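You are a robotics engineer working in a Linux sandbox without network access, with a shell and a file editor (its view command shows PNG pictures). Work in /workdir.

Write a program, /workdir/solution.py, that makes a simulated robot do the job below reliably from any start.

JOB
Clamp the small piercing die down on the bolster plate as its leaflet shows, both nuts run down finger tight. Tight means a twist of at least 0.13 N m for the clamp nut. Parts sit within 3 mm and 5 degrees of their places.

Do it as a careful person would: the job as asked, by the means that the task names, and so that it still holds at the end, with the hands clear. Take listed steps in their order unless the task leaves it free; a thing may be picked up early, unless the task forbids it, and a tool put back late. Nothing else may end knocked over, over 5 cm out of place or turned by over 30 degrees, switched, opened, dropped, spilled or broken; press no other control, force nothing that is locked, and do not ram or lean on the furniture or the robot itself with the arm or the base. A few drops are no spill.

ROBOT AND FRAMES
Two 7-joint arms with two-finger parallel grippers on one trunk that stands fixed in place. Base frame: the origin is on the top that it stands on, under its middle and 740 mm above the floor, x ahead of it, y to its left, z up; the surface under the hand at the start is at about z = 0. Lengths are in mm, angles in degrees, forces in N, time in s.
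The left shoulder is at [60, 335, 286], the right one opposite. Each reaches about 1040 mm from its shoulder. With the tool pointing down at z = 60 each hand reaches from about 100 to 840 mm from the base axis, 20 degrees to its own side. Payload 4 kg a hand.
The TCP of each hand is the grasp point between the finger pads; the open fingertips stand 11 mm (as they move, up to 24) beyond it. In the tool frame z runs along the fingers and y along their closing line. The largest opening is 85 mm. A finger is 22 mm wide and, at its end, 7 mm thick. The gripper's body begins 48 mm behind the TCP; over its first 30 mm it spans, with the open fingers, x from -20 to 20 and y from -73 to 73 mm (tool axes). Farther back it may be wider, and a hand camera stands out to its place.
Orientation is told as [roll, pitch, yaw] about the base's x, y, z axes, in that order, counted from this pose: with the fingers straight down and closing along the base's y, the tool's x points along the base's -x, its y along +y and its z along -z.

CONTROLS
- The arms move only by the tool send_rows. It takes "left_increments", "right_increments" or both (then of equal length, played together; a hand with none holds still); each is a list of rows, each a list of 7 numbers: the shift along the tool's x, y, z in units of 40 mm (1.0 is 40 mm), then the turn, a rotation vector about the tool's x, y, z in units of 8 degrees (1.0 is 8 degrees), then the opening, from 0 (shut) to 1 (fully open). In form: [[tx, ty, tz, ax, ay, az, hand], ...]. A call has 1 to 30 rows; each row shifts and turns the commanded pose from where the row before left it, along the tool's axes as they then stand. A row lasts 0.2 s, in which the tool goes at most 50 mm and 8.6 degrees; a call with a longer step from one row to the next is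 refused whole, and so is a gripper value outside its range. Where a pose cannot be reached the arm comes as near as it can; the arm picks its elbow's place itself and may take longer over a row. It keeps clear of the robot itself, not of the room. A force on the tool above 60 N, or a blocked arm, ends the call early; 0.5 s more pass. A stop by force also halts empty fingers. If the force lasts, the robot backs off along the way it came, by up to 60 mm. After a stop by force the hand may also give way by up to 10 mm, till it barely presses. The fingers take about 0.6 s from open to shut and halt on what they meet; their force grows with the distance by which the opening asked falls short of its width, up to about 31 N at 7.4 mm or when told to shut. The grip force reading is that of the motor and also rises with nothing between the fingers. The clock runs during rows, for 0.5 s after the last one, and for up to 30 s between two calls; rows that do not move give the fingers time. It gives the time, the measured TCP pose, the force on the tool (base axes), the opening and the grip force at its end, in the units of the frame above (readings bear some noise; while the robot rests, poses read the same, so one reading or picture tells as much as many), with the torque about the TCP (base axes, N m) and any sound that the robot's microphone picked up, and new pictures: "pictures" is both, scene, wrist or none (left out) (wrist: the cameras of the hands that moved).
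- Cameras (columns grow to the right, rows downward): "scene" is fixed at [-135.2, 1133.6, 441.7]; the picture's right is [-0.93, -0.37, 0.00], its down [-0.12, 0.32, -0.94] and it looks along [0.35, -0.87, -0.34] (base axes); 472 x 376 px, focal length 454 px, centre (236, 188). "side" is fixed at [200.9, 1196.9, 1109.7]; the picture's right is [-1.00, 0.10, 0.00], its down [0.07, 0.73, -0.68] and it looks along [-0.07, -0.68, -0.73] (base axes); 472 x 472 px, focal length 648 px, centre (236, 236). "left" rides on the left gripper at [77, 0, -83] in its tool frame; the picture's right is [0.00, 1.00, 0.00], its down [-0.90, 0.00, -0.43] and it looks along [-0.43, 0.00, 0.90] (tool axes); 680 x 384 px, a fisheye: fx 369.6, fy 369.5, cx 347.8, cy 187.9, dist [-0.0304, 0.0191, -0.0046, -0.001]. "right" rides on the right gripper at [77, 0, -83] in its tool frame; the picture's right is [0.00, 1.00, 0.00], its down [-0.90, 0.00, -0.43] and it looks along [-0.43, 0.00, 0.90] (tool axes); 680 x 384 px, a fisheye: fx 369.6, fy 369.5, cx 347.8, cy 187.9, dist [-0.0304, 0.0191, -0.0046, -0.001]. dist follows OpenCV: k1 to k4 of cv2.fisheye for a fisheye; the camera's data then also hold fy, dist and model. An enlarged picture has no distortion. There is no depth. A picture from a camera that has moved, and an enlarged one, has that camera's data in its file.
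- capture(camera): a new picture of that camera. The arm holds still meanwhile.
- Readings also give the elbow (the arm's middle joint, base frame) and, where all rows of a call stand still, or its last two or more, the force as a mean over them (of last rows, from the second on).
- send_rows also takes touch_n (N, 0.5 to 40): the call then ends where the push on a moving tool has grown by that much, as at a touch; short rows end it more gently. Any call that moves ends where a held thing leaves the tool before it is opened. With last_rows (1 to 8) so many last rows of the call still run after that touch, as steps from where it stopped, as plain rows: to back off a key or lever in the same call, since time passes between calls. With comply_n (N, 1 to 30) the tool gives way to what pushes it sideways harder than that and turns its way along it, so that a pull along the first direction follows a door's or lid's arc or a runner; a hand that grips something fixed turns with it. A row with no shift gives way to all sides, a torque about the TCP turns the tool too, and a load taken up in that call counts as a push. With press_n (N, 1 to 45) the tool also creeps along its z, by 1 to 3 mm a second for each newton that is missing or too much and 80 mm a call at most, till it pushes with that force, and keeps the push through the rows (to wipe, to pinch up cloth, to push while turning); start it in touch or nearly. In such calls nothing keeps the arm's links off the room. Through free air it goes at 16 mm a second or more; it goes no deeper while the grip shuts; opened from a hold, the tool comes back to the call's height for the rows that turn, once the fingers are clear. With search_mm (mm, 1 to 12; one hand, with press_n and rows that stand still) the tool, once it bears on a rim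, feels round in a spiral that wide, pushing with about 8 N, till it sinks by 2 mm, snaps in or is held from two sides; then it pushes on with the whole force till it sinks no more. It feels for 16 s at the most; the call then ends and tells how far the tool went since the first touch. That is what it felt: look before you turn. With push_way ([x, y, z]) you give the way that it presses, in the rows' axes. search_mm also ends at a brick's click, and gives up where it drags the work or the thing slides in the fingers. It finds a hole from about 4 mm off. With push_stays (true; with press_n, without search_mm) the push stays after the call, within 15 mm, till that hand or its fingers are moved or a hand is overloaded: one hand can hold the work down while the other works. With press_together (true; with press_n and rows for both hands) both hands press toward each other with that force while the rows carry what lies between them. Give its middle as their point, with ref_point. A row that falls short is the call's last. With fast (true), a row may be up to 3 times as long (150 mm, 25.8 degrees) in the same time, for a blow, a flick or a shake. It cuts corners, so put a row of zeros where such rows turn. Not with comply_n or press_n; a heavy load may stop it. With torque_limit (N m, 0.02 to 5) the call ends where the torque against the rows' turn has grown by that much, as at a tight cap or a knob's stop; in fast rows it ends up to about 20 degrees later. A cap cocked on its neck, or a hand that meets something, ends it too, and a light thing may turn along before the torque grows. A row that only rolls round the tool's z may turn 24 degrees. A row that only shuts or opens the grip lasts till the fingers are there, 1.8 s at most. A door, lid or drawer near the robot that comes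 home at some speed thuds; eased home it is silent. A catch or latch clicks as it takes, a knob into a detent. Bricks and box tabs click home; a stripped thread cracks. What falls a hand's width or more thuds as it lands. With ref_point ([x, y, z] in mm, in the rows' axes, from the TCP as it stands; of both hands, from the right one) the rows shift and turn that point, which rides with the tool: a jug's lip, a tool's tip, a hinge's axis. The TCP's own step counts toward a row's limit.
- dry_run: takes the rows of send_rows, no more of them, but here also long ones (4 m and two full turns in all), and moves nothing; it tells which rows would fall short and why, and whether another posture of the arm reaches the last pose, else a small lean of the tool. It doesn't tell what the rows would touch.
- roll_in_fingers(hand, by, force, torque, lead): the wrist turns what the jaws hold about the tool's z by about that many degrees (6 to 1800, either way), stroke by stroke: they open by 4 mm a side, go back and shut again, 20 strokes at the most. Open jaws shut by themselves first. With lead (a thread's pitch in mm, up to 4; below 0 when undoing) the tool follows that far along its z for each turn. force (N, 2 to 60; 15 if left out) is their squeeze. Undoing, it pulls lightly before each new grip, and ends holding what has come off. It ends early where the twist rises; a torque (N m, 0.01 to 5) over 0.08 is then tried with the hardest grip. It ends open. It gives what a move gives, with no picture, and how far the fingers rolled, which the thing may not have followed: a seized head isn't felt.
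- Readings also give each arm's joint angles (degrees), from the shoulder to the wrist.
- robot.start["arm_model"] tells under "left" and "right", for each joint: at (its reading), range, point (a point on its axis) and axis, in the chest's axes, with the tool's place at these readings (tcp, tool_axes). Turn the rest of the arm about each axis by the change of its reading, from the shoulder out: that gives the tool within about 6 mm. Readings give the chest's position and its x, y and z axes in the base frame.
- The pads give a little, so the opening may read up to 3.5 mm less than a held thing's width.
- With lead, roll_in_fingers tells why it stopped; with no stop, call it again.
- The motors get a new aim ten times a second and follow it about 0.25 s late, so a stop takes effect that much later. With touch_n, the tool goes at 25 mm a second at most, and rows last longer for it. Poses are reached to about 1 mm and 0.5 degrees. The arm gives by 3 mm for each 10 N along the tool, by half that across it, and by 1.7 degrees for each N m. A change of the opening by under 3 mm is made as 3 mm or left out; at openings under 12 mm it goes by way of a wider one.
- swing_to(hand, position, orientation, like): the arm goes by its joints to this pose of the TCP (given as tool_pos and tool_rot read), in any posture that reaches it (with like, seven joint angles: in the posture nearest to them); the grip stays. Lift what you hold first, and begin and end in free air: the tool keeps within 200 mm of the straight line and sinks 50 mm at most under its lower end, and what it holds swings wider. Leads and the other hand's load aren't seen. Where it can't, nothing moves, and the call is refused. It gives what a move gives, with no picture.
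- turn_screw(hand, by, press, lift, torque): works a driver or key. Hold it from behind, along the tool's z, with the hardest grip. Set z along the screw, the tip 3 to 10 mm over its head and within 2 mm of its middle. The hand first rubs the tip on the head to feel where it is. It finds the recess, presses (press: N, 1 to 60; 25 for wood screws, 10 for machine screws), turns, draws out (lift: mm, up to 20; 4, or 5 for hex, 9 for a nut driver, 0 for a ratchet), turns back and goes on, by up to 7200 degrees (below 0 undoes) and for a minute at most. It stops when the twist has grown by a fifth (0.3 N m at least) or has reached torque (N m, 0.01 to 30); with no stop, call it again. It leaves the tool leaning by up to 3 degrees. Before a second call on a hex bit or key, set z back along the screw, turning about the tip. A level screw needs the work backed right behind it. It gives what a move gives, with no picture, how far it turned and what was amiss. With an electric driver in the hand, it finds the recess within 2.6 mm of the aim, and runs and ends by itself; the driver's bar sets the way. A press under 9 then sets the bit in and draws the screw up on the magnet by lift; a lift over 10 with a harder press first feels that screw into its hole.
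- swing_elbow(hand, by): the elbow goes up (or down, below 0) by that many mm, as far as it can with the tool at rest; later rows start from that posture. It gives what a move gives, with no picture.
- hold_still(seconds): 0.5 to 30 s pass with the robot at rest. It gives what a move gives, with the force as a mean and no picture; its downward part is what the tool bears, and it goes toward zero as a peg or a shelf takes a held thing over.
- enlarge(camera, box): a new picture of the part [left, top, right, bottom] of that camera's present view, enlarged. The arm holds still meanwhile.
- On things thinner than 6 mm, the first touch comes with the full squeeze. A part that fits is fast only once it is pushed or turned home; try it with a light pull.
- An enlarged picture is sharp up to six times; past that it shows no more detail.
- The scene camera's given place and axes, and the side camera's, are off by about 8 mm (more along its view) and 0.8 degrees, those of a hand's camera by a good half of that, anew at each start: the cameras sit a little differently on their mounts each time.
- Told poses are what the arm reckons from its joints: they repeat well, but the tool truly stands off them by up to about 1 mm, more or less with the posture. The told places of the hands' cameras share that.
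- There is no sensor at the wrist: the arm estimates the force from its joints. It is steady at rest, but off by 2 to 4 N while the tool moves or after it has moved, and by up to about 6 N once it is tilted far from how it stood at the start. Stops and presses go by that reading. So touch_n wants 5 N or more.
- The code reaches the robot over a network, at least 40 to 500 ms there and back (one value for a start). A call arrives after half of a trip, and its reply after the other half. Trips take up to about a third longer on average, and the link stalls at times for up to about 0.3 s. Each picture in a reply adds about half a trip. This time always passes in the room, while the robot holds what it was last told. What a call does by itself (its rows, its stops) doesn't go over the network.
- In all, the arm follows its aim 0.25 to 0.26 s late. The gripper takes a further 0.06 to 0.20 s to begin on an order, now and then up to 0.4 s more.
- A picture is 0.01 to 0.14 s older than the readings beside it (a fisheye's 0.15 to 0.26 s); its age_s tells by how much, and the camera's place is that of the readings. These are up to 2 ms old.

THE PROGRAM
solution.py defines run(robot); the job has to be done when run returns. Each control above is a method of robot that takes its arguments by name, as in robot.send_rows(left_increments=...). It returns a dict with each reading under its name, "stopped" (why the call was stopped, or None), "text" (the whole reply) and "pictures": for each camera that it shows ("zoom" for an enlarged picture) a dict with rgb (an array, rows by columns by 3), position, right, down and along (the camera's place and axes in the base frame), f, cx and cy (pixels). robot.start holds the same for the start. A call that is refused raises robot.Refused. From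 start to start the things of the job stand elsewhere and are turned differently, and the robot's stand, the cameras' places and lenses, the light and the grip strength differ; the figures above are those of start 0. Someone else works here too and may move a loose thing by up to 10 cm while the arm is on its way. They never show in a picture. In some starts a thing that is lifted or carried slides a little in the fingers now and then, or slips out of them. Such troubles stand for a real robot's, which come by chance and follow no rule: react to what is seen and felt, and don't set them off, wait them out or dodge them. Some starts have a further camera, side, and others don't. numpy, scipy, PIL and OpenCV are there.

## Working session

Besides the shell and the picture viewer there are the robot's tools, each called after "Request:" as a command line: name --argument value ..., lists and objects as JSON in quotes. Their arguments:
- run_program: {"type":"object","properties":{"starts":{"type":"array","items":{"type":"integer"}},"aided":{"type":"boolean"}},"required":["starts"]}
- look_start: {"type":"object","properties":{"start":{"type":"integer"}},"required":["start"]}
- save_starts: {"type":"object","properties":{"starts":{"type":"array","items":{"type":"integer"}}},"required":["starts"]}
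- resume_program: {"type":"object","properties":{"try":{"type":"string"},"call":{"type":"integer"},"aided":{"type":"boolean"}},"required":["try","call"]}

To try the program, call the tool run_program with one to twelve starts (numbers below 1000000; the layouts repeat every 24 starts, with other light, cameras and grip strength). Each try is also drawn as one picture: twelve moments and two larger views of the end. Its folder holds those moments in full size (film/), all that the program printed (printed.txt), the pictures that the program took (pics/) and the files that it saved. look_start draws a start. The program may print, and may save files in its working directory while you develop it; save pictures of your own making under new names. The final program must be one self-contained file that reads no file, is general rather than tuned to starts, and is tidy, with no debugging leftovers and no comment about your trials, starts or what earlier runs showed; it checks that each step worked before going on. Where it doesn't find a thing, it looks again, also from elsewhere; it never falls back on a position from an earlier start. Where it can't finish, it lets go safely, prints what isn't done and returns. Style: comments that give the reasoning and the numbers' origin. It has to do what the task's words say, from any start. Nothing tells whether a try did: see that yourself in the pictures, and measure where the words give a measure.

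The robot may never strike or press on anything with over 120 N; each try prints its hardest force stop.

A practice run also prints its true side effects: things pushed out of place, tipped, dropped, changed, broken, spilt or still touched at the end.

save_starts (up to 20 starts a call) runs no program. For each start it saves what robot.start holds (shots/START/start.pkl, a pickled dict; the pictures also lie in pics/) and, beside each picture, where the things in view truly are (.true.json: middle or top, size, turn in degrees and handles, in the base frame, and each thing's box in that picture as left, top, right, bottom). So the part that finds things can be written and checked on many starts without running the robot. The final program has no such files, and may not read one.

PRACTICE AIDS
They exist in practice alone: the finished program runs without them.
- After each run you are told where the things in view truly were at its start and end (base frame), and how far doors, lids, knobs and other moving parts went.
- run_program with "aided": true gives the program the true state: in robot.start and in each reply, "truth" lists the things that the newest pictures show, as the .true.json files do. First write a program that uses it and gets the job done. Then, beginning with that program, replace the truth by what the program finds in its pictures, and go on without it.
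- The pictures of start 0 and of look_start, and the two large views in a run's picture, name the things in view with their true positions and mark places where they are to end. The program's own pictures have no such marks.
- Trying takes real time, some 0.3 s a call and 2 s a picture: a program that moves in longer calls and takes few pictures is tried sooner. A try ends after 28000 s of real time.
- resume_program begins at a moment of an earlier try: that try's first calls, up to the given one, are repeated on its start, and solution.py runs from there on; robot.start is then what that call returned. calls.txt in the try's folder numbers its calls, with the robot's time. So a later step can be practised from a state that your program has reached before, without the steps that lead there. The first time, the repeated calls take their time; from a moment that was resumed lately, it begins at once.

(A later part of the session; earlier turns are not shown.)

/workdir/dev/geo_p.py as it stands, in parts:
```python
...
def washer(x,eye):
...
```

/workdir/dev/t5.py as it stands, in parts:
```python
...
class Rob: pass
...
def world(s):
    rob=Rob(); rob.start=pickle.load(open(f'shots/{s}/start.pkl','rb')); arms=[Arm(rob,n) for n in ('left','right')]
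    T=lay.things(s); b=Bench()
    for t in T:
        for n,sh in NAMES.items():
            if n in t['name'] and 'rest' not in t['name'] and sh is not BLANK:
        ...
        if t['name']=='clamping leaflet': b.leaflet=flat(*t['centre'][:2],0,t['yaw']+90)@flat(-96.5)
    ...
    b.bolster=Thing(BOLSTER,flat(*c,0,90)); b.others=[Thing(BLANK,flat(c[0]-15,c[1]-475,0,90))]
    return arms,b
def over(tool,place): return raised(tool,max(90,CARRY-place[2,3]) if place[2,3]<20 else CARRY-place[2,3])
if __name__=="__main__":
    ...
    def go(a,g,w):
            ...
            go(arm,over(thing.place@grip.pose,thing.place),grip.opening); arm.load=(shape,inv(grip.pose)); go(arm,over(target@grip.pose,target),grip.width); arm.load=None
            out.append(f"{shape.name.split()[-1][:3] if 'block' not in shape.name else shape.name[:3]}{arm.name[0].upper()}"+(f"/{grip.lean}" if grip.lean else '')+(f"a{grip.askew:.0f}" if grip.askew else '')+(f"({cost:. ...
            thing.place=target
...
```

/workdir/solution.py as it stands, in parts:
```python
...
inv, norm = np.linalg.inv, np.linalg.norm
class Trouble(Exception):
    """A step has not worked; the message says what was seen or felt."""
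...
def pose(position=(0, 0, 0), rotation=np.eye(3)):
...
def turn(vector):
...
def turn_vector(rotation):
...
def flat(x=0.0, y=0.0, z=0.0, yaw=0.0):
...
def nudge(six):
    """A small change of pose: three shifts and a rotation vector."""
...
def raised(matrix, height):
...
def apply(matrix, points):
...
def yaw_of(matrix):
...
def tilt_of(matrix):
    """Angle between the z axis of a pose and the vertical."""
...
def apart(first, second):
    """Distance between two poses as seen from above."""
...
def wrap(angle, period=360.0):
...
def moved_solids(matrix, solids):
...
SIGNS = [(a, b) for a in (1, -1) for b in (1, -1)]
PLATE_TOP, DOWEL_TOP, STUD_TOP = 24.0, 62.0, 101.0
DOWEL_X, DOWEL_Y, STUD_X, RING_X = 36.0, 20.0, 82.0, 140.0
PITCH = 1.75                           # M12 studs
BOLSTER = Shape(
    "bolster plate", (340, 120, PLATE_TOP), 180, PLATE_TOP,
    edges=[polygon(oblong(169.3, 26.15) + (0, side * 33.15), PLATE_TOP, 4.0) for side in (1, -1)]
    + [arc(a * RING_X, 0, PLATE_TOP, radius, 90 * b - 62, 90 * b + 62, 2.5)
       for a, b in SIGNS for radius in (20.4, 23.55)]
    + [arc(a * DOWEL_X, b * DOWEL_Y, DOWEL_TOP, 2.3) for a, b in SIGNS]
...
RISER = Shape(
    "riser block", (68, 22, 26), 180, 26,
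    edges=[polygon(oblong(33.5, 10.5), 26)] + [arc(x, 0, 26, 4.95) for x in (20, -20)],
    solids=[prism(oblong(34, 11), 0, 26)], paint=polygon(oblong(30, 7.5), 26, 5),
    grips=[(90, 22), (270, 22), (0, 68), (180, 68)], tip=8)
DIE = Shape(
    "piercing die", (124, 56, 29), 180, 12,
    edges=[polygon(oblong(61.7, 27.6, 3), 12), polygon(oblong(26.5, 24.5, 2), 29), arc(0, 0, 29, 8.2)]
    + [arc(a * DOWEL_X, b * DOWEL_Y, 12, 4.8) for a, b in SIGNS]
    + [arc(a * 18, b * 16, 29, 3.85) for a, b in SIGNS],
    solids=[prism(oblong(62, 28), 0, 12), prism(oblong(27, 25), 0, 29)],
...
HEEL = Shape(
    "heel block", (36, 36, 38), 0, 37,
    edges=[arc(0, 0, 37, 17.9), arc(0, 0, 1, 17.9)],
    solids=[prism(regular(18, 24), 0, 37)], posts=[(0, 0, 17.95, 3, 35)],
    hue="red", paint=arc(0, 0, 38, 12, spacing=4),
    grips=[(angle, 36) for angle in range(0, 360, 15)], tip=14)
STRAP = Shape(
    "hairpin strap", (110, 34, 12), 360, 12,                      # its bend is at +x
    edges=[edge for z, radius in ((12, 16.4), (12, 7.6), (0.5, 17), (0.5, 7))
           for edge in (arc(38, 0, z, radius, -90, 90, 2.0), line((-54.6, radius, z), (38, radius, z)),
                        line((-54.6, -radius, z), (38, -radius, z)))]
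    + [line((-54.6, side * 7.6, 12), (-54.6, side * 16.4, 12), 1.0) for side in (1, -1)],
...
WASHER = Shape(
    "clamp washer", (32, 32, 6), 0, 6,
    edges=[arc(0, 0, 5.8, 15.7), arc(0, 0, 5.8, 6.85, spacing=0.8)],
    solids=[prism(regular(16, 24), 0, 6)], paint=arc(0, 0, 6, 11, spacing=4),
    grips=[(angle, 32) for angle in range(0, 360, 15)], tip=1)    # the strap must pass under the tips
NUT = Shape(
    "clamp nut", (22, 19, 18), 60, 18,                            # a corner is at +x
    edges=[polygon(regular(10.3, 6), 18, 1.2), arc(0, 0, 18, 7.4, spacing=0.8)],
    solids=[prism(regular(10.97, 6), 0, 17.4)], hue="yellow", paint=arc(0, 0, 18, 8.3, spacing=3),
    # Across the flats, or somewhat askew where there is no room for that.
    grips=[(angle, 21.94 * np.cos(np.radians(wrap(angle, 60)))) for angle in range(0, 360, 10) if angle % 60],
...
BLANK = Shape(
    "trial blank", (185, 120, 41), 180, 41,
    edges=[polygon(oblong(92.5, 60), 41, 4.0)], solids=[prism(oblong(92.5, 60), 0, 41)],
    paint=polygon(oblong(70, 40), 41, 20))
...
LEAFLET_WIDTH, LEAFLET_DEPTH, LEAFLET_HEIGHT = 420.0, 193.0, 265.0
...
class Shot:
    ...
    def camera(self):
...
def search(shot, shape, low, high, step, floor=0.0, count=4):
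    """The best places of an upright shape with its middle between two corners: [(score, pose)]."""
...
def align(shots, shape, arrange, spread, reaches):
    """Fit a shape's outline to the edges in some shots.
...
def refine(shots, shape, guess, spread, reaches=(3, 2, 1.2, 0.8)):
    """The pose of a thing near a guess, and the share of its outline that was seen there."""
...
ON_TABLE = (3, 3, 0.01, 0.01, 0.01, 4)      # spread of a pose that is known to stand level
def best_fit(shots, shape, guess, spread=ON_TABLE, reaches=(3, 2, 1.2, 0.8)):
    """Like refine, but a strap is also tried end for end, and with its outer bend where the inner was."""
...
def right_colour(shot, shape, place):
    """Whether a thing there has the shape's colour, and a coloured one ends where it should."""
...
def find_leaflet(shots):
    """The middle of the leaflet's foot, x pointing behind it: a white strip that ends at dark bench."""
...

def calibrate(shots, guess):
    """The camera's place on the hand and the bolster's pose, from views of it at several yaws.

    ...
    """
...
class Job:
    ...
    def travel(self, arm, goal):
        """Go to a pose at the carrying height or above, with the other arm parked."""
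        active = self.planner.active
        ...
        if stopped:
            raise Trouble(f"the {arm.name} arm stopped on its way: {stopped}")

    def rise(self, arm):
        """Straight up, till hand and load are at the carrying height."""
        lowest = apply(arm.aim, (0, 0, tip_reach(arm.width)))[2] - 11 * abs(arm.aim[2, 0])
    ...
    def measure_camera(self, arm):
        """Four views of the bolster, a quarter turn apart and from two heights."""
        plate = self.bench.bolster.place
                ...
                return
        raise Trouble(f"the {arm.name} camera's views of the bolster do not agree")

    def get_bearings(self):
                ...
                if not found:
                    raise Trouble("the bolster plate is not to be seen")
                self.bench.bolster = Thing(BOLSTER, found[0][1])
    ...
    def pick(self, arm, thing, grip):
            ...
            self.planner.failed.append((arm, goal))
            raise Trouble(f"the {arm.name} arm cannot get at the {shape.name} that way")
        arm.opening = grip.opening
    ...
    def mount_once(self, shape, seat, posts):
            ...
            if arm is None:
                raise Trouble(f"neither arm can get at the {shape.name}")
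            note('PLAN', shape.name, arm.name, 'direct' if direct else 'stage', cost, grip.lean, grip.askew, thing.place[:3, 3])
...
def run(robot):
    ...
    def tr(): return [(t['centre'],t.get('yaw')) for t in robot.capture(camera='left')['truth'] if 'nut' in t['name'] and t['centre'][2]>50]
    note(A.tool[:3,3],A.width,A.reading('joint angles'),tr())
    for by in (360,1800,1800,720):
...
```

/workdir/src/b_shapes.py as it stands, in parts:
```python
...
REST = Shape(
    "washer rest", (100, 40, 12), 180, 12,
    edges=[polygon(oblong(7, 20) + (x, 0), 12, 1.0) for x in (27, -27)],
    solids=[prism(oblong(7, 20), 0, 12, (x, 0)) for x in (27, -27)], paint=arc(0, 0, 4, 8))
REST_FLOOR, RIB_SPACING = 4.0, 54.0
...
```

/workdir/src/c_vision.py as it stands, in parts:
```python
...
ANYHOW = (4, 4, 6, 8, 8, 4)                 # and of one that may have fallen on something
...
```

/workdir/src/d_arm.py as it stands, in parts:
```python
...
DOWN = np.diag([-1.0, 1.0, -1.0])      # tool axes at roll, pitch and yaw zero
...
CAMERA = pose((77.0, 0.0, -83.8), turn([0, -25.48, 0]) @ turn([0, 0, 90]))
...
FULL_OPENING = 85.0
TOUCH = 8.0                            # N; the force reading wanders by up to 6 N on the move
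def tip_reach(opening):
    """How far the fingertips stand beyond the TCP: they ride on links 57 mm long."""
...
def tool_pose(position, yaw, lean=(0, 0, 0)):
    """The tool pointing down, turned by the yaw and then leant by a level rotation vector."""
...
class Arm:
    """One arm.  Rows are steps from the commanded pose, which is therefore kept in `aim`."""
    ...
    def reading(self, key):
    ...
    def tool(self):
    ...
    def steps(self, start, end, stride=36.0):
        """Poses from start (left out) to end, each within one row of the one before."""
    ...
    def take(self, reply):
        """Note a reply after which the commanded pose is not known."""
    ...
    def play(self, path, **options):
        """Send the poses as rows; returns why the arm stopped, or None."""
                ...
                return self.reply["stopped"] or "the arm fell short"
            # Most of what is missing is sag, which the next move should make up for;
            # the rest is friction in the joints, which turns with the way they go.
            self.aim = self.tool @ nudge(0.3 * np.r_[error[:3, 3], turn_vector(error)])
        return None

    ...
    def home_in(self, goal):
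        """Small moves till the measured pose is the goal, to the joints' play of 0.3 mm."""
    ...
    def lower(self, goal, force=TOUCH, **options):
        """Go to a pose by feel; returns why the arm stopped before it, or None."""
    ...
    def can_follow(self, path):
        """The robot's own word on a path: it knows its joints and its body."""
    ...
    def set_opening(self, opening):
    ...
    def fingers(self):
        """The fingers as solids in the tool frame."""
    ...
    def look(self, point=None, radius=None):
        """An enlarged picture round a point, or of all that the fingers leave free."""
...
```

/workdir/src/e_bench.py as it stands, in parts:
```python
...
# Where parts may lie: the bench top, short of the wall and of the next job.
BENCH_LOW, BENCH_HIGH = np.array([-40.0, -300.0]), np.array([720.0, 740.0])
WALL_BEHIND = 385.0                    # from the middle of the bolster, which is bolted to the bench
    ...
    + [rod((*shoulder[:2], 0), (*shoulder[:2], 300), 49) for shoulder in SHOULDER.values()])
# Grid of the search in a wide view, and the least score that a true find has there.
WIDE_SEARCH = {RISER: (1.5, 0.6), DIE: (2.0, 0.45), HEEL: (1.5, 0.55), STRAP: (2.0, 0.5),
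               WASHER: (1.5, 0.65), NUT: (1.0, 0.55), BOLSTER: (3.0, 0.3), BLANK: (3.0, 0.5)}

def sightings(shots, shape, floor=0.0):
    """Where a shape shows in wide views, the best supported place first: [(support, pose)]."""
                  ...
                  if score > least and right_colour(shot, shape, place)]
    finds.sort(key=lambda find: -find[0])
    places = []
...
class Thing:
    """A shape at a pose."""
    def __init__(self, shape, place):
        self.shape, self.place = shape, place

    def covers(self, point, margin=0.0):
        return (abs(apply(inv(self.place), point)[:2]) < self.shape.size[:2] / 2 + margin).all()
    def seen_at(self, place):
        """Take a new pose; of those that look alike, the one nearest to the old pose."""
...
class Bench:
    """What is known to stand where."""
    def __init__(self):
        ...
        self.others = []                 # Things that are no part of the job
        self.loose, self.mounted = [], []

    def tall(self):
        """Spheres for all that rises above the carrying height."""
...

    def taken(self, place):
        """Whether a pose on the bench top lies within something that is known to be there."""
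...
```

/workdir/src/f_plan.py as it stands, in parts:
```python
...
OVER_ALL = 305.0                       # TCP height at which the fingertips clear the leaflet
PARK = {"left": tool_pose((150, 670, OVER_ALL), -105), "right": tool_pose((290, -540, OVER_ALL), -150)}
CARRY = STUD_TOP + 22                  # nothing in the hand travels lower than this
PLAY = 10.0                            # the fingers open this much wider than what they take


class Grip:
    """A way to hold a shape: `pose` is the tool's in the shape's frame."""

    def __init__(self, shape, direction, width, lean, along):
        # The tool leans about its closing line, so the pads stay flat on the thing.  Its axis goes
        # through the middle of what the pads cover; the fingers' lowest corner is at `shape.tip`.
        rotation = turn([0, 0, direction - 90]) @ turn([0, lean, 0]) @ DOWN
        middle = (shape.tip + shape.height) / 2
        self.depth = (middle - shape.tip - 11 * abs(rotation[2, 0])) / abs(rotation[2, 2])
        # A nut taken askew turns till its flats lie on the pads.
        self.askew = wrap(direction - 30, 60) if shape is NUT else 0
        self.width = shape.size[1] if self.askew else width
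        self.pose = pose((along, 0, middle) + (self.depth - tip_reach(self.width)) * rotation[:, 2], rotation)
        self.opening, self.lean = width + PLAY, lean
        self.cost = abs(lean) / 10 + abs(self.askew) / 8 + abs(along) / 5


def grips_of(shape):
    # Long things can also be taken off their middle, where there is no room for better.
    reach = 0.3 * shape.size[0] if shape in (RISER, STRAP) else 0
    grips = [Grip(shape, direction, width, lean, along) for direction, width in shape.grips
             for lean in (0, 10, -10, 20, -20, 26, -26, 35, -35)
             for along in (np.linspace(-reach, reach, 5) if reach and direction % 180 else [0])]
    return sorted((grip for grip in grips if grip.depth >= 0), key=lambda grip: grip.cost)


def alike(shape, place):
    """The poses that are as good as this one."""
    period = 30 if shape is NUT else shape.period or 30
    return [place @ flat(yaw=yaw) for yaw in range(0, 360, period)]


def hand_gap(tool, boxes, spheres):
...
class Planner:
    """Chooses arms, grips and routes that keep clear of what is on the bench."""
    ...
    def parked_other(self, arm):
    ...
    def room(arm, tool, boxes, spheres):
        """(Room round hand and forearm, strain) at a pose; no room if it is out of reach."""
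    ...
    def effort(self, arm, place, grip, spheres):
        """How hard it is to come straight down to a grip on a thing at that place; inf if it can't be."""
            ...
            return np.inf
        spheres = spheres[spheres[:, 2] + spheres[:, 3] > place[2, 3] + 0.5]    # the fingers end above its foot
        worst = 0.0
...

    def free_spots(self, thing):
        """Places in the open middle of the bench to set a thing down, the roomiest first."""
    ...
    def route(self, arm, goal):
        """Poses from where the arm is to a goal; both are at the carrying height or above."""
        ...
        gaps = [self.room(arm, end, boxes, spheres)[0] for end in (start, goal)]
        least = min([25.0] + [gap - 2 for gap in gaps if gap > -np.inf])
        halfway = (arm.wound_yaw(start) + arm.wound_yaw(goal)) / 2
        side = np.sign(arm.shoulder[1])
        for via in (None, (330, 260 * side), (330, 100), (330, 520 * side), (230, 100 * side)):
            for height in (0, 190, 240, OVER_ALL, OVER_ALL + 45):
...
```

```bash
cd /workdir && python3 - <<'E'
s=open('src/d_arm.py').read()
s=s.replace('''            # Most of what is missing is sag, which the next move should make up for;
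            # the rest is friction in the joints, which turns with the way they go.
            self.aim = self.tool @ nudge(0.3 * np.r_[error[:3, 3], turn_vector(error)])
''','''            # In free air most of what is missing is sag, which the next move should make up for;
            # the rest is friction in the joints, which turns with the way they go.
            self.aim = part[-1] if options else self.tool @ nudge(0.3 * np.r_[error[:3, 3], turn_vector(error)])
''')
open('src/d_arm.py','w').write(s)

s=open('src/e_bench.py').read()
a=s.index('def sightings('); b=s.index('    finds.sort(')
s=s[:a]+'''def sightings(shots, shape, floor=0.0, low=BENCH_LOW, high=BENCH_HIGH):
    """Where a shape shows in wide views, the best supported place first: [(support, pose)]."""
    step, least = WIDE_SEARCH[shape]
    finds = []
    for shot in shots:
        first, last = np.maximum(shot.tool[:2, 3] - 330, low), np.minimum(shot.tool[:2, 3] + 330, high)
        if (last > first + 20).all():
            finds += [(score, place) for score, place in search(shot, shape, first, last, step, floor, 8)
                      if score > least and right_colour(shot, shape, place)]
'''+s[b:]
s=s.replace("np.array([-40.0, -300.0]), np.array([720.0, 740.0])","np.array([-100.0, -360.0]), np.array([720.0, 780.0])")
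s=s.replace('''        self.shape, self.place = shape, place
''','''        self.shape, self.place = shape, place
        self.checked = False             # seen from close by
''')
s=s.replace('''        self.loose, self.mounted = [], []
''','''        self.loose, self.mounted = [], []
        self.mirages = []                # Things of wide views that were not there on a close look
''')
a=s.index('    def taken(self')
s=s[:a]+'''    def ground(self, point):
        """Height of the broad surface at a point."""
        if self.bolster.covers(point):
            return PLATE_TOP
        return REST_FLOOR if self.on_rest(point) else 0.0

    def on_rest(self, point):
        return any(thing.shape is REST and thing.covers(point) for thing in self.others)

    def taken(self, place):
        """Whether something that is known to be there fills the place of a pose."""
        point = place[:3, 3]
        x, y, _ = apply(inv(self.leaflet), point)
        return (x > 0 and abs(y) < LEAFLET_WIDTH / 2) or any(
            thing.shape is not REST and thing.covers(point)
            and point[2] < thing.place[2, 3] + thing.shape.level - 3
            for thing in [self.bolster] + self.others + self.loose + self.mounted)

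    def screens(self, without=None):
        """The solids of the bolster and what is on it."""
        return [solid for thing in [self.bolster] + self.mounted if thing is not without
                for solid in moved_solids(thing.place, thing.shape.solids)]

    def missing(self):
        """The parts that are neither mounted nor known to lie somewhere, one entry for each."""
        return [shape for shape, count in PARTS.items()
                for _ in range(count - sum(thing.shape is shape for thing in self.loose + self.mounted))]

    def candidates(self, shots, shape, floors):
        """(Support, Thing) for whatever looks like the shape in wide views, lying at one of these heights."""
        corners = apply(self.bolster.place, [(170 * a, 60 * b, 0) for a, b in SIGNS])[:, :2]
        found = []
        for floor in floors:
            within = (corners.min(axis=0), corners.max(axis=0)) if floor >= PLATE_TOP else ()
            places = [find for find in sightings(shots, shape, floor, *within) if not self.taken(find[1])]
            for support, place in places[:5]:
                place, share = best_fit(shots, shape, place)
                if all(other.shape is not shape or apart(place, other.place) > 12 for other in self.mirages):
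                    found.append((support + share, Thing(shape, place)))
        return found

    def take_stock(self, shots, least):
        """Add the missing parts that wide views show with at least that much support."""
        for shape in dict.fromkeys(self.missing()):
            # Parts lie on the bench and washers on their rest; one that has fallen may lie on the bolster.
            for floors in ([0, REST.height] if shape is WASHER else [0], [PLATE_TOP, SHOE_TOP, STRAP_TOP]):
                found = self.candidates(shots, shape, floors) if shape in self.missing() else []
                for support, thing in sorted(found, key=lambda find: -find[0]):
                    if support > least and shape in self.missing() and not any(
                            other.shape is shape and apart(thing.place, other.place) < 0.8 * shape.size[1]
                            for other in self.loose + self.mounted):
                        self.loose.append(thing)
                        note('stock', shape.name, support, thing.place[:3, 3], float(yaw_of(thing.place)))
        # The rest shows little of itself, but it lies under the two washers.
        washers = [thing.place[:3, 3] for thing in self.loose if thing.shape is WASHER and not thing.checked]
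        if len(washers) == 2 and abs(norm(washers[1] - washers[0]) - RIB_SPACING) < 5:
            along = washers[1] - washers[0]
            self.others = [thing for thing in self.others if thing.shape is not REST] + [
                Thing(REST, flat(*np.mean(washers, axis=0)[:2], 0, np.degrees(np.arctan2(along[1], along[0]))))]


'''
s=s.replace('''# Grid of the search in a wide''','''PARTS = {DIE: 1, WASHER: 2, HEEL: 2, RISER: 2, STRAP: 2, NUT: 2}
# Heights in the finished stack.
RISER_TOP = PLATE_TOP + RISER.height
SHOE_TOP = RISER_TOP + DIE.level
STRAP_TOP = SHOE_TOP + STRAP.height
WASHER_TOP = STRAP_TOP + WASHER.height
# Grid of the search in a wide''')
open('src/e_bench.py','w').write(s)

s=open('src/f_plan.py').read()
a=s.index('class Grip:'); b=s.index('def alike(')
s=s[:a]+'''class Grip:
    """A way to hold a shape: `pose` is the tool's in the shape's frame."""

    def __init__(self, shape, direction, width, lean=0, along=0.0, tip=None):
        # The tool leans about its closing line, so the pads stay flat on the thing.  Its axis goes
        # through the middle of what the pads cover; the fingers' lowest corner is at the height `tip`.
        tip = shape.tip if tip is None else tip
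        rotation = turn([0, 0, direction - 90]) @ turn([0, lean, 0]) @ DOWN
        middle = (max(tip, 0) + shape.height) / 2
        self.depth = (middle - tip - 11 * abs(rotation[2, 0])) / abs(rotation[2, 2])
        # A nut taken askew turns till its flats lie on the pads.
        self.askew = wrap(direction - 30, 60) if shape is NUT else 0
        self.width = shape.size[1] if self.askew else width
        self.pose = pose((along, 0, middle) + (self.depth - tip_reach(self.width)) * rotation[:, 2], rotation)
        self.opening, self.lean = width + PLAY, lean
        self.drop = 1.5 - tip if tip < 0 else 0.0       # fingers that reach below it let it go this high
        # Things slide in the fingers by several mm, so a grip on less than 10 mm is a poor one.
        self.cost = abs(lean) / 10 + abs(self.askew) / 8 + abs(along) / 5 + max(0, 10 - shape.height + tip)


def grips_of(shape, deep=False):
    """The ways to hold a shape, the best first; deep ones reach below it."""
    # Long things can also be taken off their middle, where there is no room for better.
    reach = 0.3 * shape.size[0] if shape in (RISER, STRAP) else 0
    grips = [Grip(shape, direction, width, lean, along, tip) for direction, width in shape.grips
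             for lean in (0, 10, -10, 20, -20, 26, -26, 35, -35)
             for along in (np.linspace(-reach, reach, 5) if reach and direction % 180 else [0])
             for tip in [shape.tip] + deep * [REST_FLOOR + 2 - REST.height]]
    return sorted((grip for grip in grips if grip.depth >= 0), key=lambda grip: grip.cost)


'''+s[b:]
a=s.index('        spheres = spheres[spheres[:, 2] + spheres[:, 3] > place[2, 3]'); b=s.index('    def free_spots')
s=s[:a]+'''        tips = apply(tool, [(11 * a, (grip.width / 2 + 4) * b, tip_reach(grip.width)) for a, b in SIGNS])
        if any(tip[2] < self.bench.ground(tip) + 0.3 for tip in tips):
            return np.inf
        spheres = spheres[spheres[:, 2] + spheres[:, 3] > tips[:, 2].min() - 0.3]
        worst = 0.0
        for there in [tool, tool @ flat(z=-APPROACH)] + [raised(tool, z) for z in (30, 60, CARRY - place[2, 3])]:
            gap, strain = self.room(arm, there, boxes, spheres)
            if gap < 1.0:
                return np.inf
            worst = max(worst, strain + max(0, 8 - gap) / 2)
        return worst

    def transfer(self, thing, targets, upright=False):
        """The easiest (cost, arm, grip, target) that takes a thing to one of the targets."""
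        best, spheres = (np.inf, None, None, None), self.bench.spheres(without=thing)
        on_rib = self.bench.on_rest(thing.place[:3, 3]) and abs(thing.place[2, 3] - REST.height) < 1
        for arm in sorted(self.arms, key=lambda arm: arm is not self.active):
            around = np.vstack([spheres, self.parked_other(arm)])
            for grip in grips_of(thing.shape, deep=on_rib and thing.shape is WASHER):
                cost = grip.cost + 0.5 * (arm is not self.active)
                if cost >= best[0] or (upright and grip.lean):
                    continue
                cost += self.effort(arm, thing.place, grip, around)
                for target in targets:
                    if cost < best[0]:
                        total = cost + self.effort(arm, raised(target, grip.drop), grip, around)
                        best = (total, arm, grip, target) if total < best[0] else best
        return best

'''+s[b:]
s=s.replace('''PLAY = 10.0 ''','''APPROACH = 30.0                        # the last stretch to a thing is made along the fingers, by feel
PLAY = 10.0 ''')
s=s.replace('''        least = min([25.0] + [gap - 2 for gap in gaps if gap > -np.inf])
''','''        least = min([25.0] + [gap - 2 for gap in gaps if gap > -np.inf])
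        if gaps[1] < 0:
            raise Trouble(f"no room for the {arm.name} hand where it should go")
''')
open('src/f_plan.py','w').write(s)
E
cat > src/g_job.py <<'E'
# ---------------------------------------------------------------- the job

# Hand places (x, y, yaw) from which every spot of the bench is seen from two sides.
SURVEY = {"left": [(420, 520, -130), (190, 560, -120), (280, 240, -190)],
          "right": [(230, -30, -150), (420, -70, -170), (340, 170, -110)]}
# The leaflet's steps: each part with its seat on the bolster and the top of the posts that it goes
# over.  A strap has its bend over the middle of the heel block and its open end on the die's shoe.
STEPS = ([(RISER, flat(side * DOWEL_X, 0, PLATE_TOP, 90), DOWEL_TOP) for side in (1, -1)]
         + [(DIE, flat(0, 0, RISER_TOP), DOWEL_TOP)]
         + [(HEEL, flat(side * RING_X, 0, PLATE_TOP), PLATE_TOP) for side in (1, -1)]
         + [(STRAP, flat(yaw=yaw) @ flat(RING_X - 38, 0, SHOE_TOP), STUD_TOP) for yaw in (0, 180)]
         + [(WASHER, flat(side * STUD_X, 0, STRAP_TOP), STUD_TOP) for side in (1, -1)]
         + [(NUT, flat(side * STUD_X, 0, WASHER_TOP), STUD_TOP) for side in (1, -1)])
HOVER = 14.0                           # a part is checked this far above what it will meet
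PILOT = 10.0                           # a nut drops this far over the stud's plain end
TWIST = 0.28                           # N m: twice what is asked, since the wrist only estimates it
SEEN, PLAINLY_SEEN = 0.5, 0.7          # share of its outline that a part shows when it is there
OFF_SEAT, OFF_ANGLE = 2.2, 3.5         # of the 3 mm and 5 degrees allowed, leaving room for error


class Job:
    def __init__(self, robot):
        self.robot = robot
        self.arms = [Arm(robot, "left"), Arm(robot, "right")]
        self.bench = Bench()
        self.planner = Planner(self.bench, self.arms)
        self.plate = {}                  # the bolster's pose as each arm reckons it
        self.thing = None                # the part that is being worked on

    # ------------------------------------------------------------ getting about

    def travel(self, arm, goal):
        """Go to a pose at the carrying height or above, with the other arm parked."""
        active = self.planner.active
        if active not in (None, arm):
            self.travel(active, PARK[active.name])
        self.planner.active = arm
        stopped = arm.play(self.planner.route(arm, goal))
        note('  at', arm.name, arm.reading('elbow').round(), arm.reading('joint angles').round())
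        if stopped:
            raise Trouble(f"the {arm.name} arm stopped on its way: {stopped}")

    def try_travel(self, arm, goal):
        """The same for a pose that is not needed; whether there was a way."""
        try:
            self.planner.route(arm, goal)
        except Trouble:
            return False
        self.travel(arm, goal)
        return True

    def rise(self, arm):
        """Straight up, till hand and load are at the carrying height."""
        lowest = apply(arm.aim, (0, 0, tip_reach(arm.width)))[2] - 11 * abs(arm.aim[2, 0])
        if arm.load:
            lowest = min(lowest, (arm.aim @ arm.load[1])[2, 3])
        stopped = lowest < CARRY - 1 and arm.move(raised(arm.aim, CARRY - lowest), stride=18.0)
        if stopped:
            raise Trouble(f"the {arm.name} arm stopped as it rose: {stopped}")

    def let_go(self, arm):
        arm.set_opening(arm.width + PLAY)
        arm.load = None
        self.rise(arm)

    # ------------------------------------------------------------ finding things

    def survey(self, arm, turned=0):
        arm.opening = FULL_OPENING
        return [arm.look() for x, y, yaw in SURVEY[arm.name]
                if self.try_travel(arm, tool_pose((x, y, OVER_ALL), yaw + turned))]

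    def measure_camera(self, arm):
        """Four views of the bolster, a quarter turn apart and from two heights."""
        plate = self.bench.bolster.place
        span = plate[:2, 3] - arm.shoulder[:2]
        outward = np.degrees(np.arctan2(span[1], span[0])) - 180
        for side in (1, -1):
            shots = []
            for along, height, yaw in ((-40, 240, -135), (40, 150, -45), (-40, 150, 45), (40, 240, 135)):
                self.travel(arm, tool_pose(apply(plate, (side * along, 0, height)), outward + side * yaw))
                shots.append(arm.look(apply(plate, (side * along / 2, 0, 40)), 130))
            mount, plate, share = calibrate(shots, plate)
            note('calibrate', arm.name, six(inv(CAMERA) @ mount), six(plate), share)
            if share > 0.65:
                arm.mount = mount
                self.plate[arm] = self.bench.bolster.place = plate
                return
        raise Trouble(f"the {arm.name} camera's views of the bolster do not agree")

    def get_bearings(self):
        """Find the bolster, measure both cameras against it, and map the bench."""
        bench, shots = self.bench, []
        for arm in self.arms:
            arm.move(raised(arm.aim, OVER_ALL - arm.aim[2, 3]))
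        self.arms[1].move(PARK["right"])
        for arm in self.arms:
            own = self.survey(arm)
            for turned in (50, -50, None):
                found = [] if bench.bolster else sightings(own, BOLSTER)
                if found and found[0][0] > 0.6:
                    bench.bolster = Thing(BOLSTER, found[0][1])
                if bench.bolster:
                    break
                if turned is None:
                    raise Trouble("the bolster plate is not to be seen")
                own += self.survey(arm, turned)
            shots += own
            bench.leaflet = find_leaflet(shots)[1]
            self.measure_camera(arm)
            for shot in own:
                shot.mount = arm.mount
        bench.leaflet = find_leaflet(shots)[1]
        bench.others = [Thing(BLANK, place) for _, place in sightings(shots, BLANK)
                        if not bench.bolster.covers(place[:3, 3], 60) and not bench.taken(place)][:1]
        note('leaflet', bench.leaflet[:2, 3], float(yaw_of(bench.leaflet)), [thing.place[:2, 3] for thing in bench.others])
        bench.take_stock(shots, 1.35)
        self.restock()

    def restock(self):
        """Look round, from ever new sides and with ever less doubt, till no part is missing."""
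        shots = []
        for turned, least in ((0, 1.35), (50, 1.2), (-50, 0.9)):
            for arm in sorted(self.arms, key=lambda arm: arm is not self.planner.active):
                if self.bench.missing():
                    shots = shots[-3:] + self.survey(arm, turned)
                    self.bench.take_stock(shots, least)
        if self.bench.missing():
            raise Trouble(f"a {self.bench.missing()[0].name} is nowhere to be seen")

    def close_look(self, arm, thing, margin):
        shot = arm.look(apply(thing.place, thing.shape.middle), thing.shape.radius + margin)
        shot.screens += self.bench.screens(without=thing)
        return shot

    def spot(self, arm, thing):
        """Look closely for a thing where it was last seen; whether it is there."""
        shape, place = thing.shape, thing.place
        shots = [self.close_look(arm, thing, 30)]
        finds = search(shots[0], shape, place[:2, 3] - 24, place[:2, 3] + 24, WIDE_SEARCH[shape][0] / 2, place[2, 3], 2)
        fits = [best_fit(shots, shape, find) for score, find in finds
                if score > 0.4 and right_colour(shots[0], shape, find)]
        note('spot', shape.name, [round(find[0], 2) for find in finds], [round(fit[1], 2) for fit in fits])
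        if not fits:
            return False
        place, share = max(fits, key=lambda fit: fit[1])
        if share < PLAINLY_SEEN:
            # It may lie higher, lower or aslant.  A second view from another side settles that.
            pivot = flat(*place[:2, 3])
            for yaw in (70, -70, 35, -35):
                if self.try_travel(arm, pivot @ flat(z=20, yaw=yaw) @ inv(pivot) @ arm.aim):
                    shots.append(self.close_look(arm, thing, 30))
                    break
            ray = place[:3, 3] - shots[0].camera[:3, 3]
            fits = [best_fit(shots, shape, pose(ray * z / ray[2]) @ place, ANYHOW, (6, 4, 3, 2, 1.2, 0.8))
                    for z in (0, 6, -6, 12, -12)]
            place, share = max(fits, key=lambda fit: fit[1])
            note(' two views', share, six(place))
            for floor in (self.bench.ground(place[:3, 3]), REST.height):
                if tilt_of(place) < 3 and abs(place[2, 3] - floor) < 2.5:
                    place = refine(shots, shape, flat(*place[:2, 3], floor, yaw_of(place)), ON_TABLE)[0]
        if share > SEEN:
            thing.seen_at(place)
            thing.checked = True
        return share > SEEN

    def lose(self, thing):
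        self.bench.loose.remove(thing)
        if not thing.checked:
            self.bench.mirages.append(thing)

    # ------------------------------------------------------------ handling

    def pick(self, arm, thing, grip):
        """Take a thing that the hand stands over, and lift it."""
        shape, goal = thing.shape, thing.place @ grip.pose
        near = goal @ flat(z=-max(APPROACH, shape.height - shape.tip + 10))
        path = arm.steps(arm.aim, near, 20.0) + [near]
        if not arm.can_follow(path + [goal]):
            self.planner.failed.append((arm, goal))
            raise Trouble(f"the {arm.name} arm cannot get at the {shape.name} that way")
        stopped = arm.play(path)
        if not stopped:
            arm.home_in(near)
            stopped = arm.lower(goal)
        note(' down', stopped, six(inv(goal) @ arm.tool), arm.reading('force'))
        if stopped and arm.tool[2, 3] > goal[2, 3] + 1.5:
            self.planner.failed.append((arm, goal))
            raise Trouble(f"the fingers met something on their way to the {shape.name}")
        arm.home_in(goal)
        arm.set_opening(0)
        note(' grip', arm.width, grip.width, six(inv(goal) @ arm.tool), arm.reading('force'))
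        if not grip.width - 4.5 < arm.width < grip.width + 1.5:
            raise Trouble(f"the fingers shut to {arm.width:.0f} mm at the {shape.name}")
        # The pads have set it straight.  It has not left its place yet, so its height is
        # known, and one picture shows how it sits in the hand.
        guess = arm.tool @ inv(grip.pose) @ flat(yaw=grip.askew)
        guess[2, 3] = thing.place[2, 3]
        shot = arm.look(apply(guess, shape.middle), shape.radius + 6)
        place, share = refine([shot], shape, guess, (1.5, 1.5, 0.3, 0.01, 0.01, 1.0 if shape.period else 0.01))
        note(' held', share, six(inv(guess) @ place))
        if share < SEEN:
            raise Trouble(f"the {shape.name} does not sit in the fingers as it should")
        arm.load = (shape, inv(arm.tool) @ place)
        self.rise(arm)

    def check_hold(self, arm):
        """See whether the load has slid in the fingers."""
        shape, held = arm.load
        shot = arm.look(apply(arm.tool @ held, shape.middle), shape.radius + 14)
        fits = []
        for slide in (0, 3, 6, 9, 12):
            # Between flat pads it can shift along the tool's x and z and turn about its y.
            slid = inv(shot.tool) @ raised(shot.tool @ held, -slide)
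            pivot = pose(apply(slid, shape.middle))
            x, share = align([shot], shape,
                             lambda x, shot: (shot.tool @ pivot @ nudge(x) @ inv(pivot) @ slid, shot.camera),
                             (1.0, 0.3, 2, 0.3, 2, 0.3), (2.5, 1.8, 1.2, 0.8))
            fits.append((share - 0.05 * (slide > 0), pivot @ nudge(x) @ inv(pivot) @ slid))
        share, seen = max(fits, key=lambda fit: fit[0])
        change = inv(held) @ seen
        note(' in hand', [round(fit[0], 2) for fit in fits], six(change), arm.width)
        if share > SEEN and (norm(change[:3, 3]) > 1.5 or norm(turn_vector(change)) > 2):
            arm.load = (shape, seen)

    def put(self, arm, target, posts, short=0.0):
        """Bring the load over posts of that height and down to `short` above the target."""
        shape = arm.load[0]

        def tool_for(height, aside=(0, 0)):
            return flat(*aside, height - target[2, 3]) @ target @ inv(arm.load[1])

        def foot():
            return (arm.tool @ arm.load[1])[2, 3]

        def move(goal, **options):
            stopped = arm.move(goal, **options)
            if arm.width < 0.4 * shape.size[1]:
                raise Trouble(f"the {shape.name} has slipped out")
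            return stopped

        end = target[2, 3] + short
        self.travel(arm, tool_for(CARRY))
        # The holes' chamfers take up about 2 mm; should the part catch, its place is tried round about.
        for aside in ((0, 0), (0, 0), (1.6, 0), (-1.6, 0), (0, 1.6), (0, -1.6)):
            move(tool_for(posts + HOVER), stride=15.0)
            self.check_hold(arm)
            arm.home_in(tool_for(posts + HOVER, aside))
            stopped = move(tool_for(end - (0 if shape is WASHER and short else 3), aside), stride=5.0, touch_n=TOUCH)
            note(' put', bool(stopped), foot() - end, six(inv(target) @ arm.tool @ arm.load[1]), arm.reading('force'))
            if foot() > end + 2:
                self.check_hold(arm)
            if end + 2 < foot() < posts - 5:
                # On the posts, but binding: firmer, and giving way to them.
                move(tool_for(end - 2, aside), stride=3.0, touch_n=2.5 * TOUCH, comply_n=4.0)
                note(' pushed', foot() - end, arm.reading('force'))
            if foot() < end + 2:
                arm.move(arm.tool)       # take the push off
                return
            if posts <= end:
                break
        raise Trouble(f"the {shape.name} stops {foot() - end:.0f} mm above its place")

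    def set_aside(self, arm, thing, grip):
        """Set the load down at a free spot."""
        self.rise(arm)
        spheres = np.vstack([self.bench.spheres(without=thing), self.planner.parked_other(arm)])
        for spot in self.planner.free_spots(thing):
            for target in (spot @ flat(yaw=yaw) for yaw in range(0, 360, 45)):
                if self.planner.effort(arm, raised(target, grip.drop), grip, spheres) < 3:
                    thing.place = target @ flat(yaw=grip.askew)
                    return self.put(arm, thing.place, grip.drop, grip.drop)

    def off_seat(self, arm, thing):
        """What a picture shows to be amiss with a part that should be at its place, or None."""
        shot = self.close_look(arm, thing, 15)
        place, share = refine([shot], thing.shape, thing.place, ON_TABLE)
        angle = abs(yaw_of(inv(thing.place) @ place)) if thing.shape.period else 0
        note(' check', thing.shape.name, share, six(inv(thing.place) @ place))
        if share < SEEN:
            return f"the {thing.shape.name} is not seen at its place"
        if apart(place, thing.place) > OFF_SEAT or angle > OFF_ANGLE:
            return f"the {thing.shape.name} is {apart(place, thing.place):.1f} mm and {angle:.0f} degrees off"
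        return None

    # ------------------------------------------------------------ nuts

    def see_nut(self, arm, seat):
        """The pose of a nut that is somewhere on its stud."""
        shot = arm.look(apply(seat, (0, 0, 16)), 28)
        shot.screens += self.bench.screens()
        fits = [refine([shot], NUT, seat @ flat(0, 0, z, yaw), (0.4, 0.4, 2, 0.01, 0.01, 8), (2.5, 1.8, 1.2, 0.8))
                for z in range(0, 16, 3) for yaw in (0, 20, 40)]
        place, share = max(fits, key=lambda fit: fit[1])
        note(' nut', share, six(inv(seat) @ place))
        if share < SEEN:
            raise Trouble("the clamp nut is not seen on its stud")
        return flat(*seat[:2, 3], max(place[2, 3], seat[2, 3]), yaw_of(place))

    def roll(self, arm, by):
        """Turn the nut (clockwise from above if positive); whether the twist asked was reached."""
        arm.take(self.robot.roll_in_fingers(hand=arm.name, by=by, lead=float(np.sign(by) * PITCH), torque=TWIST))
        arm.opening, arm.load = arm.width, None
        note(' roll', by, arm.reply.get('fingers rolled'), arm.reply['stopped'], arm.tool[:3, 3], arm.width, arm.reading('force'))
        return "rose to the torque" in (arm.reply["stopped"] or "")

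    def run_down(self, arm, seat):
        """Turn a nut that is held on the end of its stud till it is tight on the washer."""
        tight = self.roll(arm, 360)      # the first turn, while it is still held square
        for _ in range(10):
            nut = self.see_nut(arm, seat)
            gap = nut[2, 3] - seat[2, 3]
            if tight and gap > 2.5:
                # Stiff before it is down: it is crossed on the thread, so back off and start anew.
                self.roll(arm, -360)
                arm.set_opening(NUT.size[1] + PLAY)
                tight = False
                continue
            # The fingers go on the stud's axis, square to the flats and clear of the washer.
            grips = [nut @ Grip(NUT, direction, NUT.size[1], tip=4.5).pose for direction in range(30, 390, 60)]
            goal = min(grips, key=lambda goal: norm(turn_vector(inv(arm.aim) @ goal)))
            arm.lower(goal)
            arm.home_in(goal)
            # A nut that was tight and does not budge at a second try is done.
            was_tight, tight = tight, self.roll(arm, int(min(1800, 360 * gap / PITCH + 360)))
            if was_tight and tight:
                return
        raise Trouble("the clamp nut does not run down")

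    # ------------------------------------------------------------ one step of the leaflet

    def choose(self, shape, seat):
        """The part, arm, grip and target of the next move, and whether that target is the seat."""
        targets = alike(shape, self.bench.bolster.place @ seat)
        things = [thing for thing in self.bench.loose if thing.shape is shape]
        # One that lies on the bolster is in the way, so it goes first.
        things = [thing for thing in things if self.bench.bolster.covers(thing.place[:3, 3])] or things
        for planner in (self.planner.transfer, self.planner.by_way_of_bench):
            plans = [(*planner(thing, targets, shape is NUT), thing) for thing in things]
            cost, arm, grip, target, thing = min(plans, key=lambda plan: plan[0])
            if arm:
                note('PLAN', shape.name, arm.name, planner.__name__, cost, grip.lean, grip.askew, grip.drop, thing.place[:3, 3])
                return thing, arm, grip, target, planner == self.planner.transfer
        raise Trouble(f"neither arm can get at the {shape.name}")

    def move_part(self, shape, seat, posts):
        """Take a part to its seat, or else to a spot where it can be gripped better; whether it is seated."""
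        seen = None
        for _ in range(5):
            thing, arm, grip, target, direct = self.choose(shape, seat)
            self.thing, arm.opening = thing, grip.opening
            self.travel(arm, raised(thing.place, CARRY - thing.place[2, 3]) @ grip.pose)
            if seen == (arm, thing):
                break
            if not self.spot(arm, thing):
                self.lose(thing)
                raise Trouble(f"the {shape.name} is not where it was")
            seen = arm, thing
        self.pick(arm, thing, grip)
        target = target @ flat(yaw=grip.askew)
        if direct:
            target = self.plate[arm] @ inv(self.bench.bolster.place) @ target
        short = STUD_TOP - PILOT - target[2, 3] if direct and shape is NUT else grip.drop
        try:
            self.put(arm, target, posts if direct else short, short)
        except Trouble:
            if arm.width > grip.width - 4.5:
                self.set_aside(arm, thing, grip)
            raise
        thing.place = target
        if direct and shape is NUT:
            self.run_down(arm, target)
        self.let_go(arm)
        amiss = direct and shape is not NUT and self.off_seat(arm, thing)
        if amiss:
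            raise Trouble(amiss)
        if direct:
            self.bench.loose.remove(thing)
            self.bench.mounted.append(thing)
        return direct

    def free_hand(self):
        """Leave whatever the working hand holds where it is, gently, and lift the hand clear."""
        arm = self.planner.active
        if arm is None:
            return
        if arm.load and arm.width > 0.4 * arm.load[0].size[1] and arm.opening == 0:
            arm.lower(raised(arm.aim, -(arm.aim @ arm.load[1])[2, 3] - 3))
        self.let_go(arm)

    def mount(self, shape, seat, posts):
        for _ in range(10):
            try:
                self.restock()
                if self.move_part(shape, seat, posts):
                    return
            except Trouble as trouble:
                print(f"Trying again: {trouble}.")
                note(self.planner.active.tool[:3, 3], truth(self, shape))
                self.free_hand()
                thing, arm = self.thing, self.planner.active
                if thing in self.bench.loose and (apart(arm.aim, thing.place) > 90 or not self.spot(arm, thing)):
                    self.lose(thing)
        raise Trouble(f"the {shape.name} could not be mounted")


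def run(robot):
    job, done = Job(robot), 0
    try:
        job.get_bearings()
        for step in STEPS:
            job.mount(*step)
            done += 1
        print("The die is clamped: all parts are at their places and both nuts are tight.")
    except (Trouble, robot.Refused) as trouble:
        print(f"Not done: {trouble}. Still to be mounted: {', '.join(step[0].name for step in STEPS[done:])}.")
        job.free_hand()
E
cat > dev/notes.py <<'E'


def note(*words):
    np.set_printoptions(suppress=True, linewidth=200)
    print(*[np.round(w, 2) if isinstance(w, (float, np.ndarray)) else w for w in words])


def six(m):
    return np.r_[m[:3, 3], turn_vector(m)]


def truth(job, shape):
    reply = job.robot.capture(camera=job.planner.active.name)
    return [{k: v for k, v in t.items() if k not in ('name', 'box', 'size')} for t in reply.get('truth', []) if shape.name == t['name']]
E
cat > dev/build.sh <<'E'
#!/bin/bash
# dev build: with notes.  'final' strips the note() lines.
cd /workdir
if [ "$1" == final ]; then cat src/[a-z]_*.py | grep -v '^ *note(' > solution.py; else cat src/[a-z]_*.py dev/notes.py "$@" > solution.py; fi
E
echo 'exec(open("/workdir/dev/notes.py").read())' >> dev/load.py
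dev/build.sh; python3 - <<'E'
s=open('/workdir/dev/t5.py').read()
s=s.replace("    return arms,b\n","    w=[t.place[:3,3] for t in b.loose if t.shape is WASHER]\n    if len(w)==2: d=w[1]-w[0]; b.others.append(Thing(REST,flat(*np.mean(w,0)[:2],0,np.degrees(np.arctan2(d[1],d[0])))))\n    return arms,b\n")
s=s.replace("+(' STAGE' if stage else '')","+('D' if grip.drop else '')+(' STAGE' if stage else '')")
open('/workdir/dev/t5.py','w').write(s)
E
(python3 dev/t5.py $(seq 0 11) > /tmp/a.txt &  python3 dev/t5.py $(seq 12 23) > /tmp/b.txt; wait; cat /tmp/a.txt /tmp/b.txt)
```

```text
0 risR risL/-10(1.5) dieL/-10 heeL/-10 heeL strL strR wasR(2.6)D wasRD nutR nutR 3s
1 risL risL/-35(6.3) dieL/-10 heeL heeR strR strR wasR(1.6)D wasRD nutR nutL(1.7) 2s
2 risR risR/20(7.6) dieL/-10(1.5) heeL/-10 heeR strR strL/-10(1.7) wasL(2.0)D wasLD nutR nutRa20(2.6) 4s
3 risL risL/-10 dieR heeL heeR strR strR wasR(1.7)D wasRD nutL nutL 2s
4 risR risL/-20(3.0) STAGE risL dieL/-10 heeL heeL strL strR wasL(2.2)D wasLD nutL nutR 3s
5 risL/-10(4.9) risL/-35(6.2) dieL/-10 heeL heeL strL strL wasL(2.2)D wasLD nutL nutR 2s
6 risR risR/10(2.0) dieR/20(2.9) heeL heeL/-10 strL strL wasL(1.8)D wasLD nutL nutR 2s
7 risL risR(1.3) dieL/-20(2.5) heeL heeL strL strL wasL(1.5)D wasLD nutL nutLa10(1.2) 2s
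8 risL risL dieL/-10 heeL/-20(2.0) heeR strL strL/-10 wasL(1.7)D wasLD nutL nutR 3s
9 risL risL dieR/10(2.0) heeL heeL strL strR(1.2) wasL(2.6)D wasLD nutL nutR 4s
10 risL risL dieL/-10(1.8) heeL heeR strL strR wasL(2.4)D wasLD nutL nutL 4s
11 risR(2.1) risR/10(2.1) dieL heeL heeR strL strL wasL(1.5)D wasLD nutL nutR 3s
12 risL risR dieL heeL heeL strR/-10(2.4) strR/-26(8.3) wasL(2.3)D wasL/-10(1.6)D nutL nutLa-20(3.4) 2s
13 risL risR dieL heeL heeR/10(2.0) strL strR wasL(2.0)D wasLD nutR(1.5) nutR 2s
14 risL/-10(1.5) FAIL riser block [286. 352.] dieR heeL/-10(1.5) heeR/-10(1.7) strR strR wasR(1.9)D wasR/-10D nutR nutR 5s
15 risL risR/10(2.0) dieL/-26(3.5) heeL heeL strL strL wasL(2.1)D wasLD nutL nutR 2s
16 risL/-10(1.5) risR/35(6.5) dieR heeR heeL/-10(1.5) strR strR wasL(2.8)D wasLD nutL nutRa-10(2.0) 3s
17 risL risL/-35(5.5) dieR heeL heeR/10(2.1) strL strL(2.7) wasL(1.7)D wasLD nutL nutL 2s
18 risL/-10(1.5) risL/-10(1.6) dieR heeR heeL strL strL wasL(2.0)D wasLD nutL nutL/-26a20(7.3) STAGE nutL 5s
19 risL risL/-35(5.9) dieR(1.5) heeL heeL/-10 strL strR wasL(2.2)D wasLD nutL nutL 3s
20 risR risL/-35(6.0) dieL/-10 heeL heeL strL strL wasL(1.9)D wasLD nutR nutR 2s
21 risR risL dieL/-26(2.6) heeL heeL strL strL/-10 wasL(1.8)D wasLD nutL nutL 2s
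22 risL risL dieL/-20(2.5) heeL heeR/10(1.5) strL strL wasL(1.7)D wasRD nutL nutL 3s
23 risR risR/-35(5.9) dieL heeL heeL/-10 strL strR wasL(2.3)D wasLD nutL nutR 3s
```

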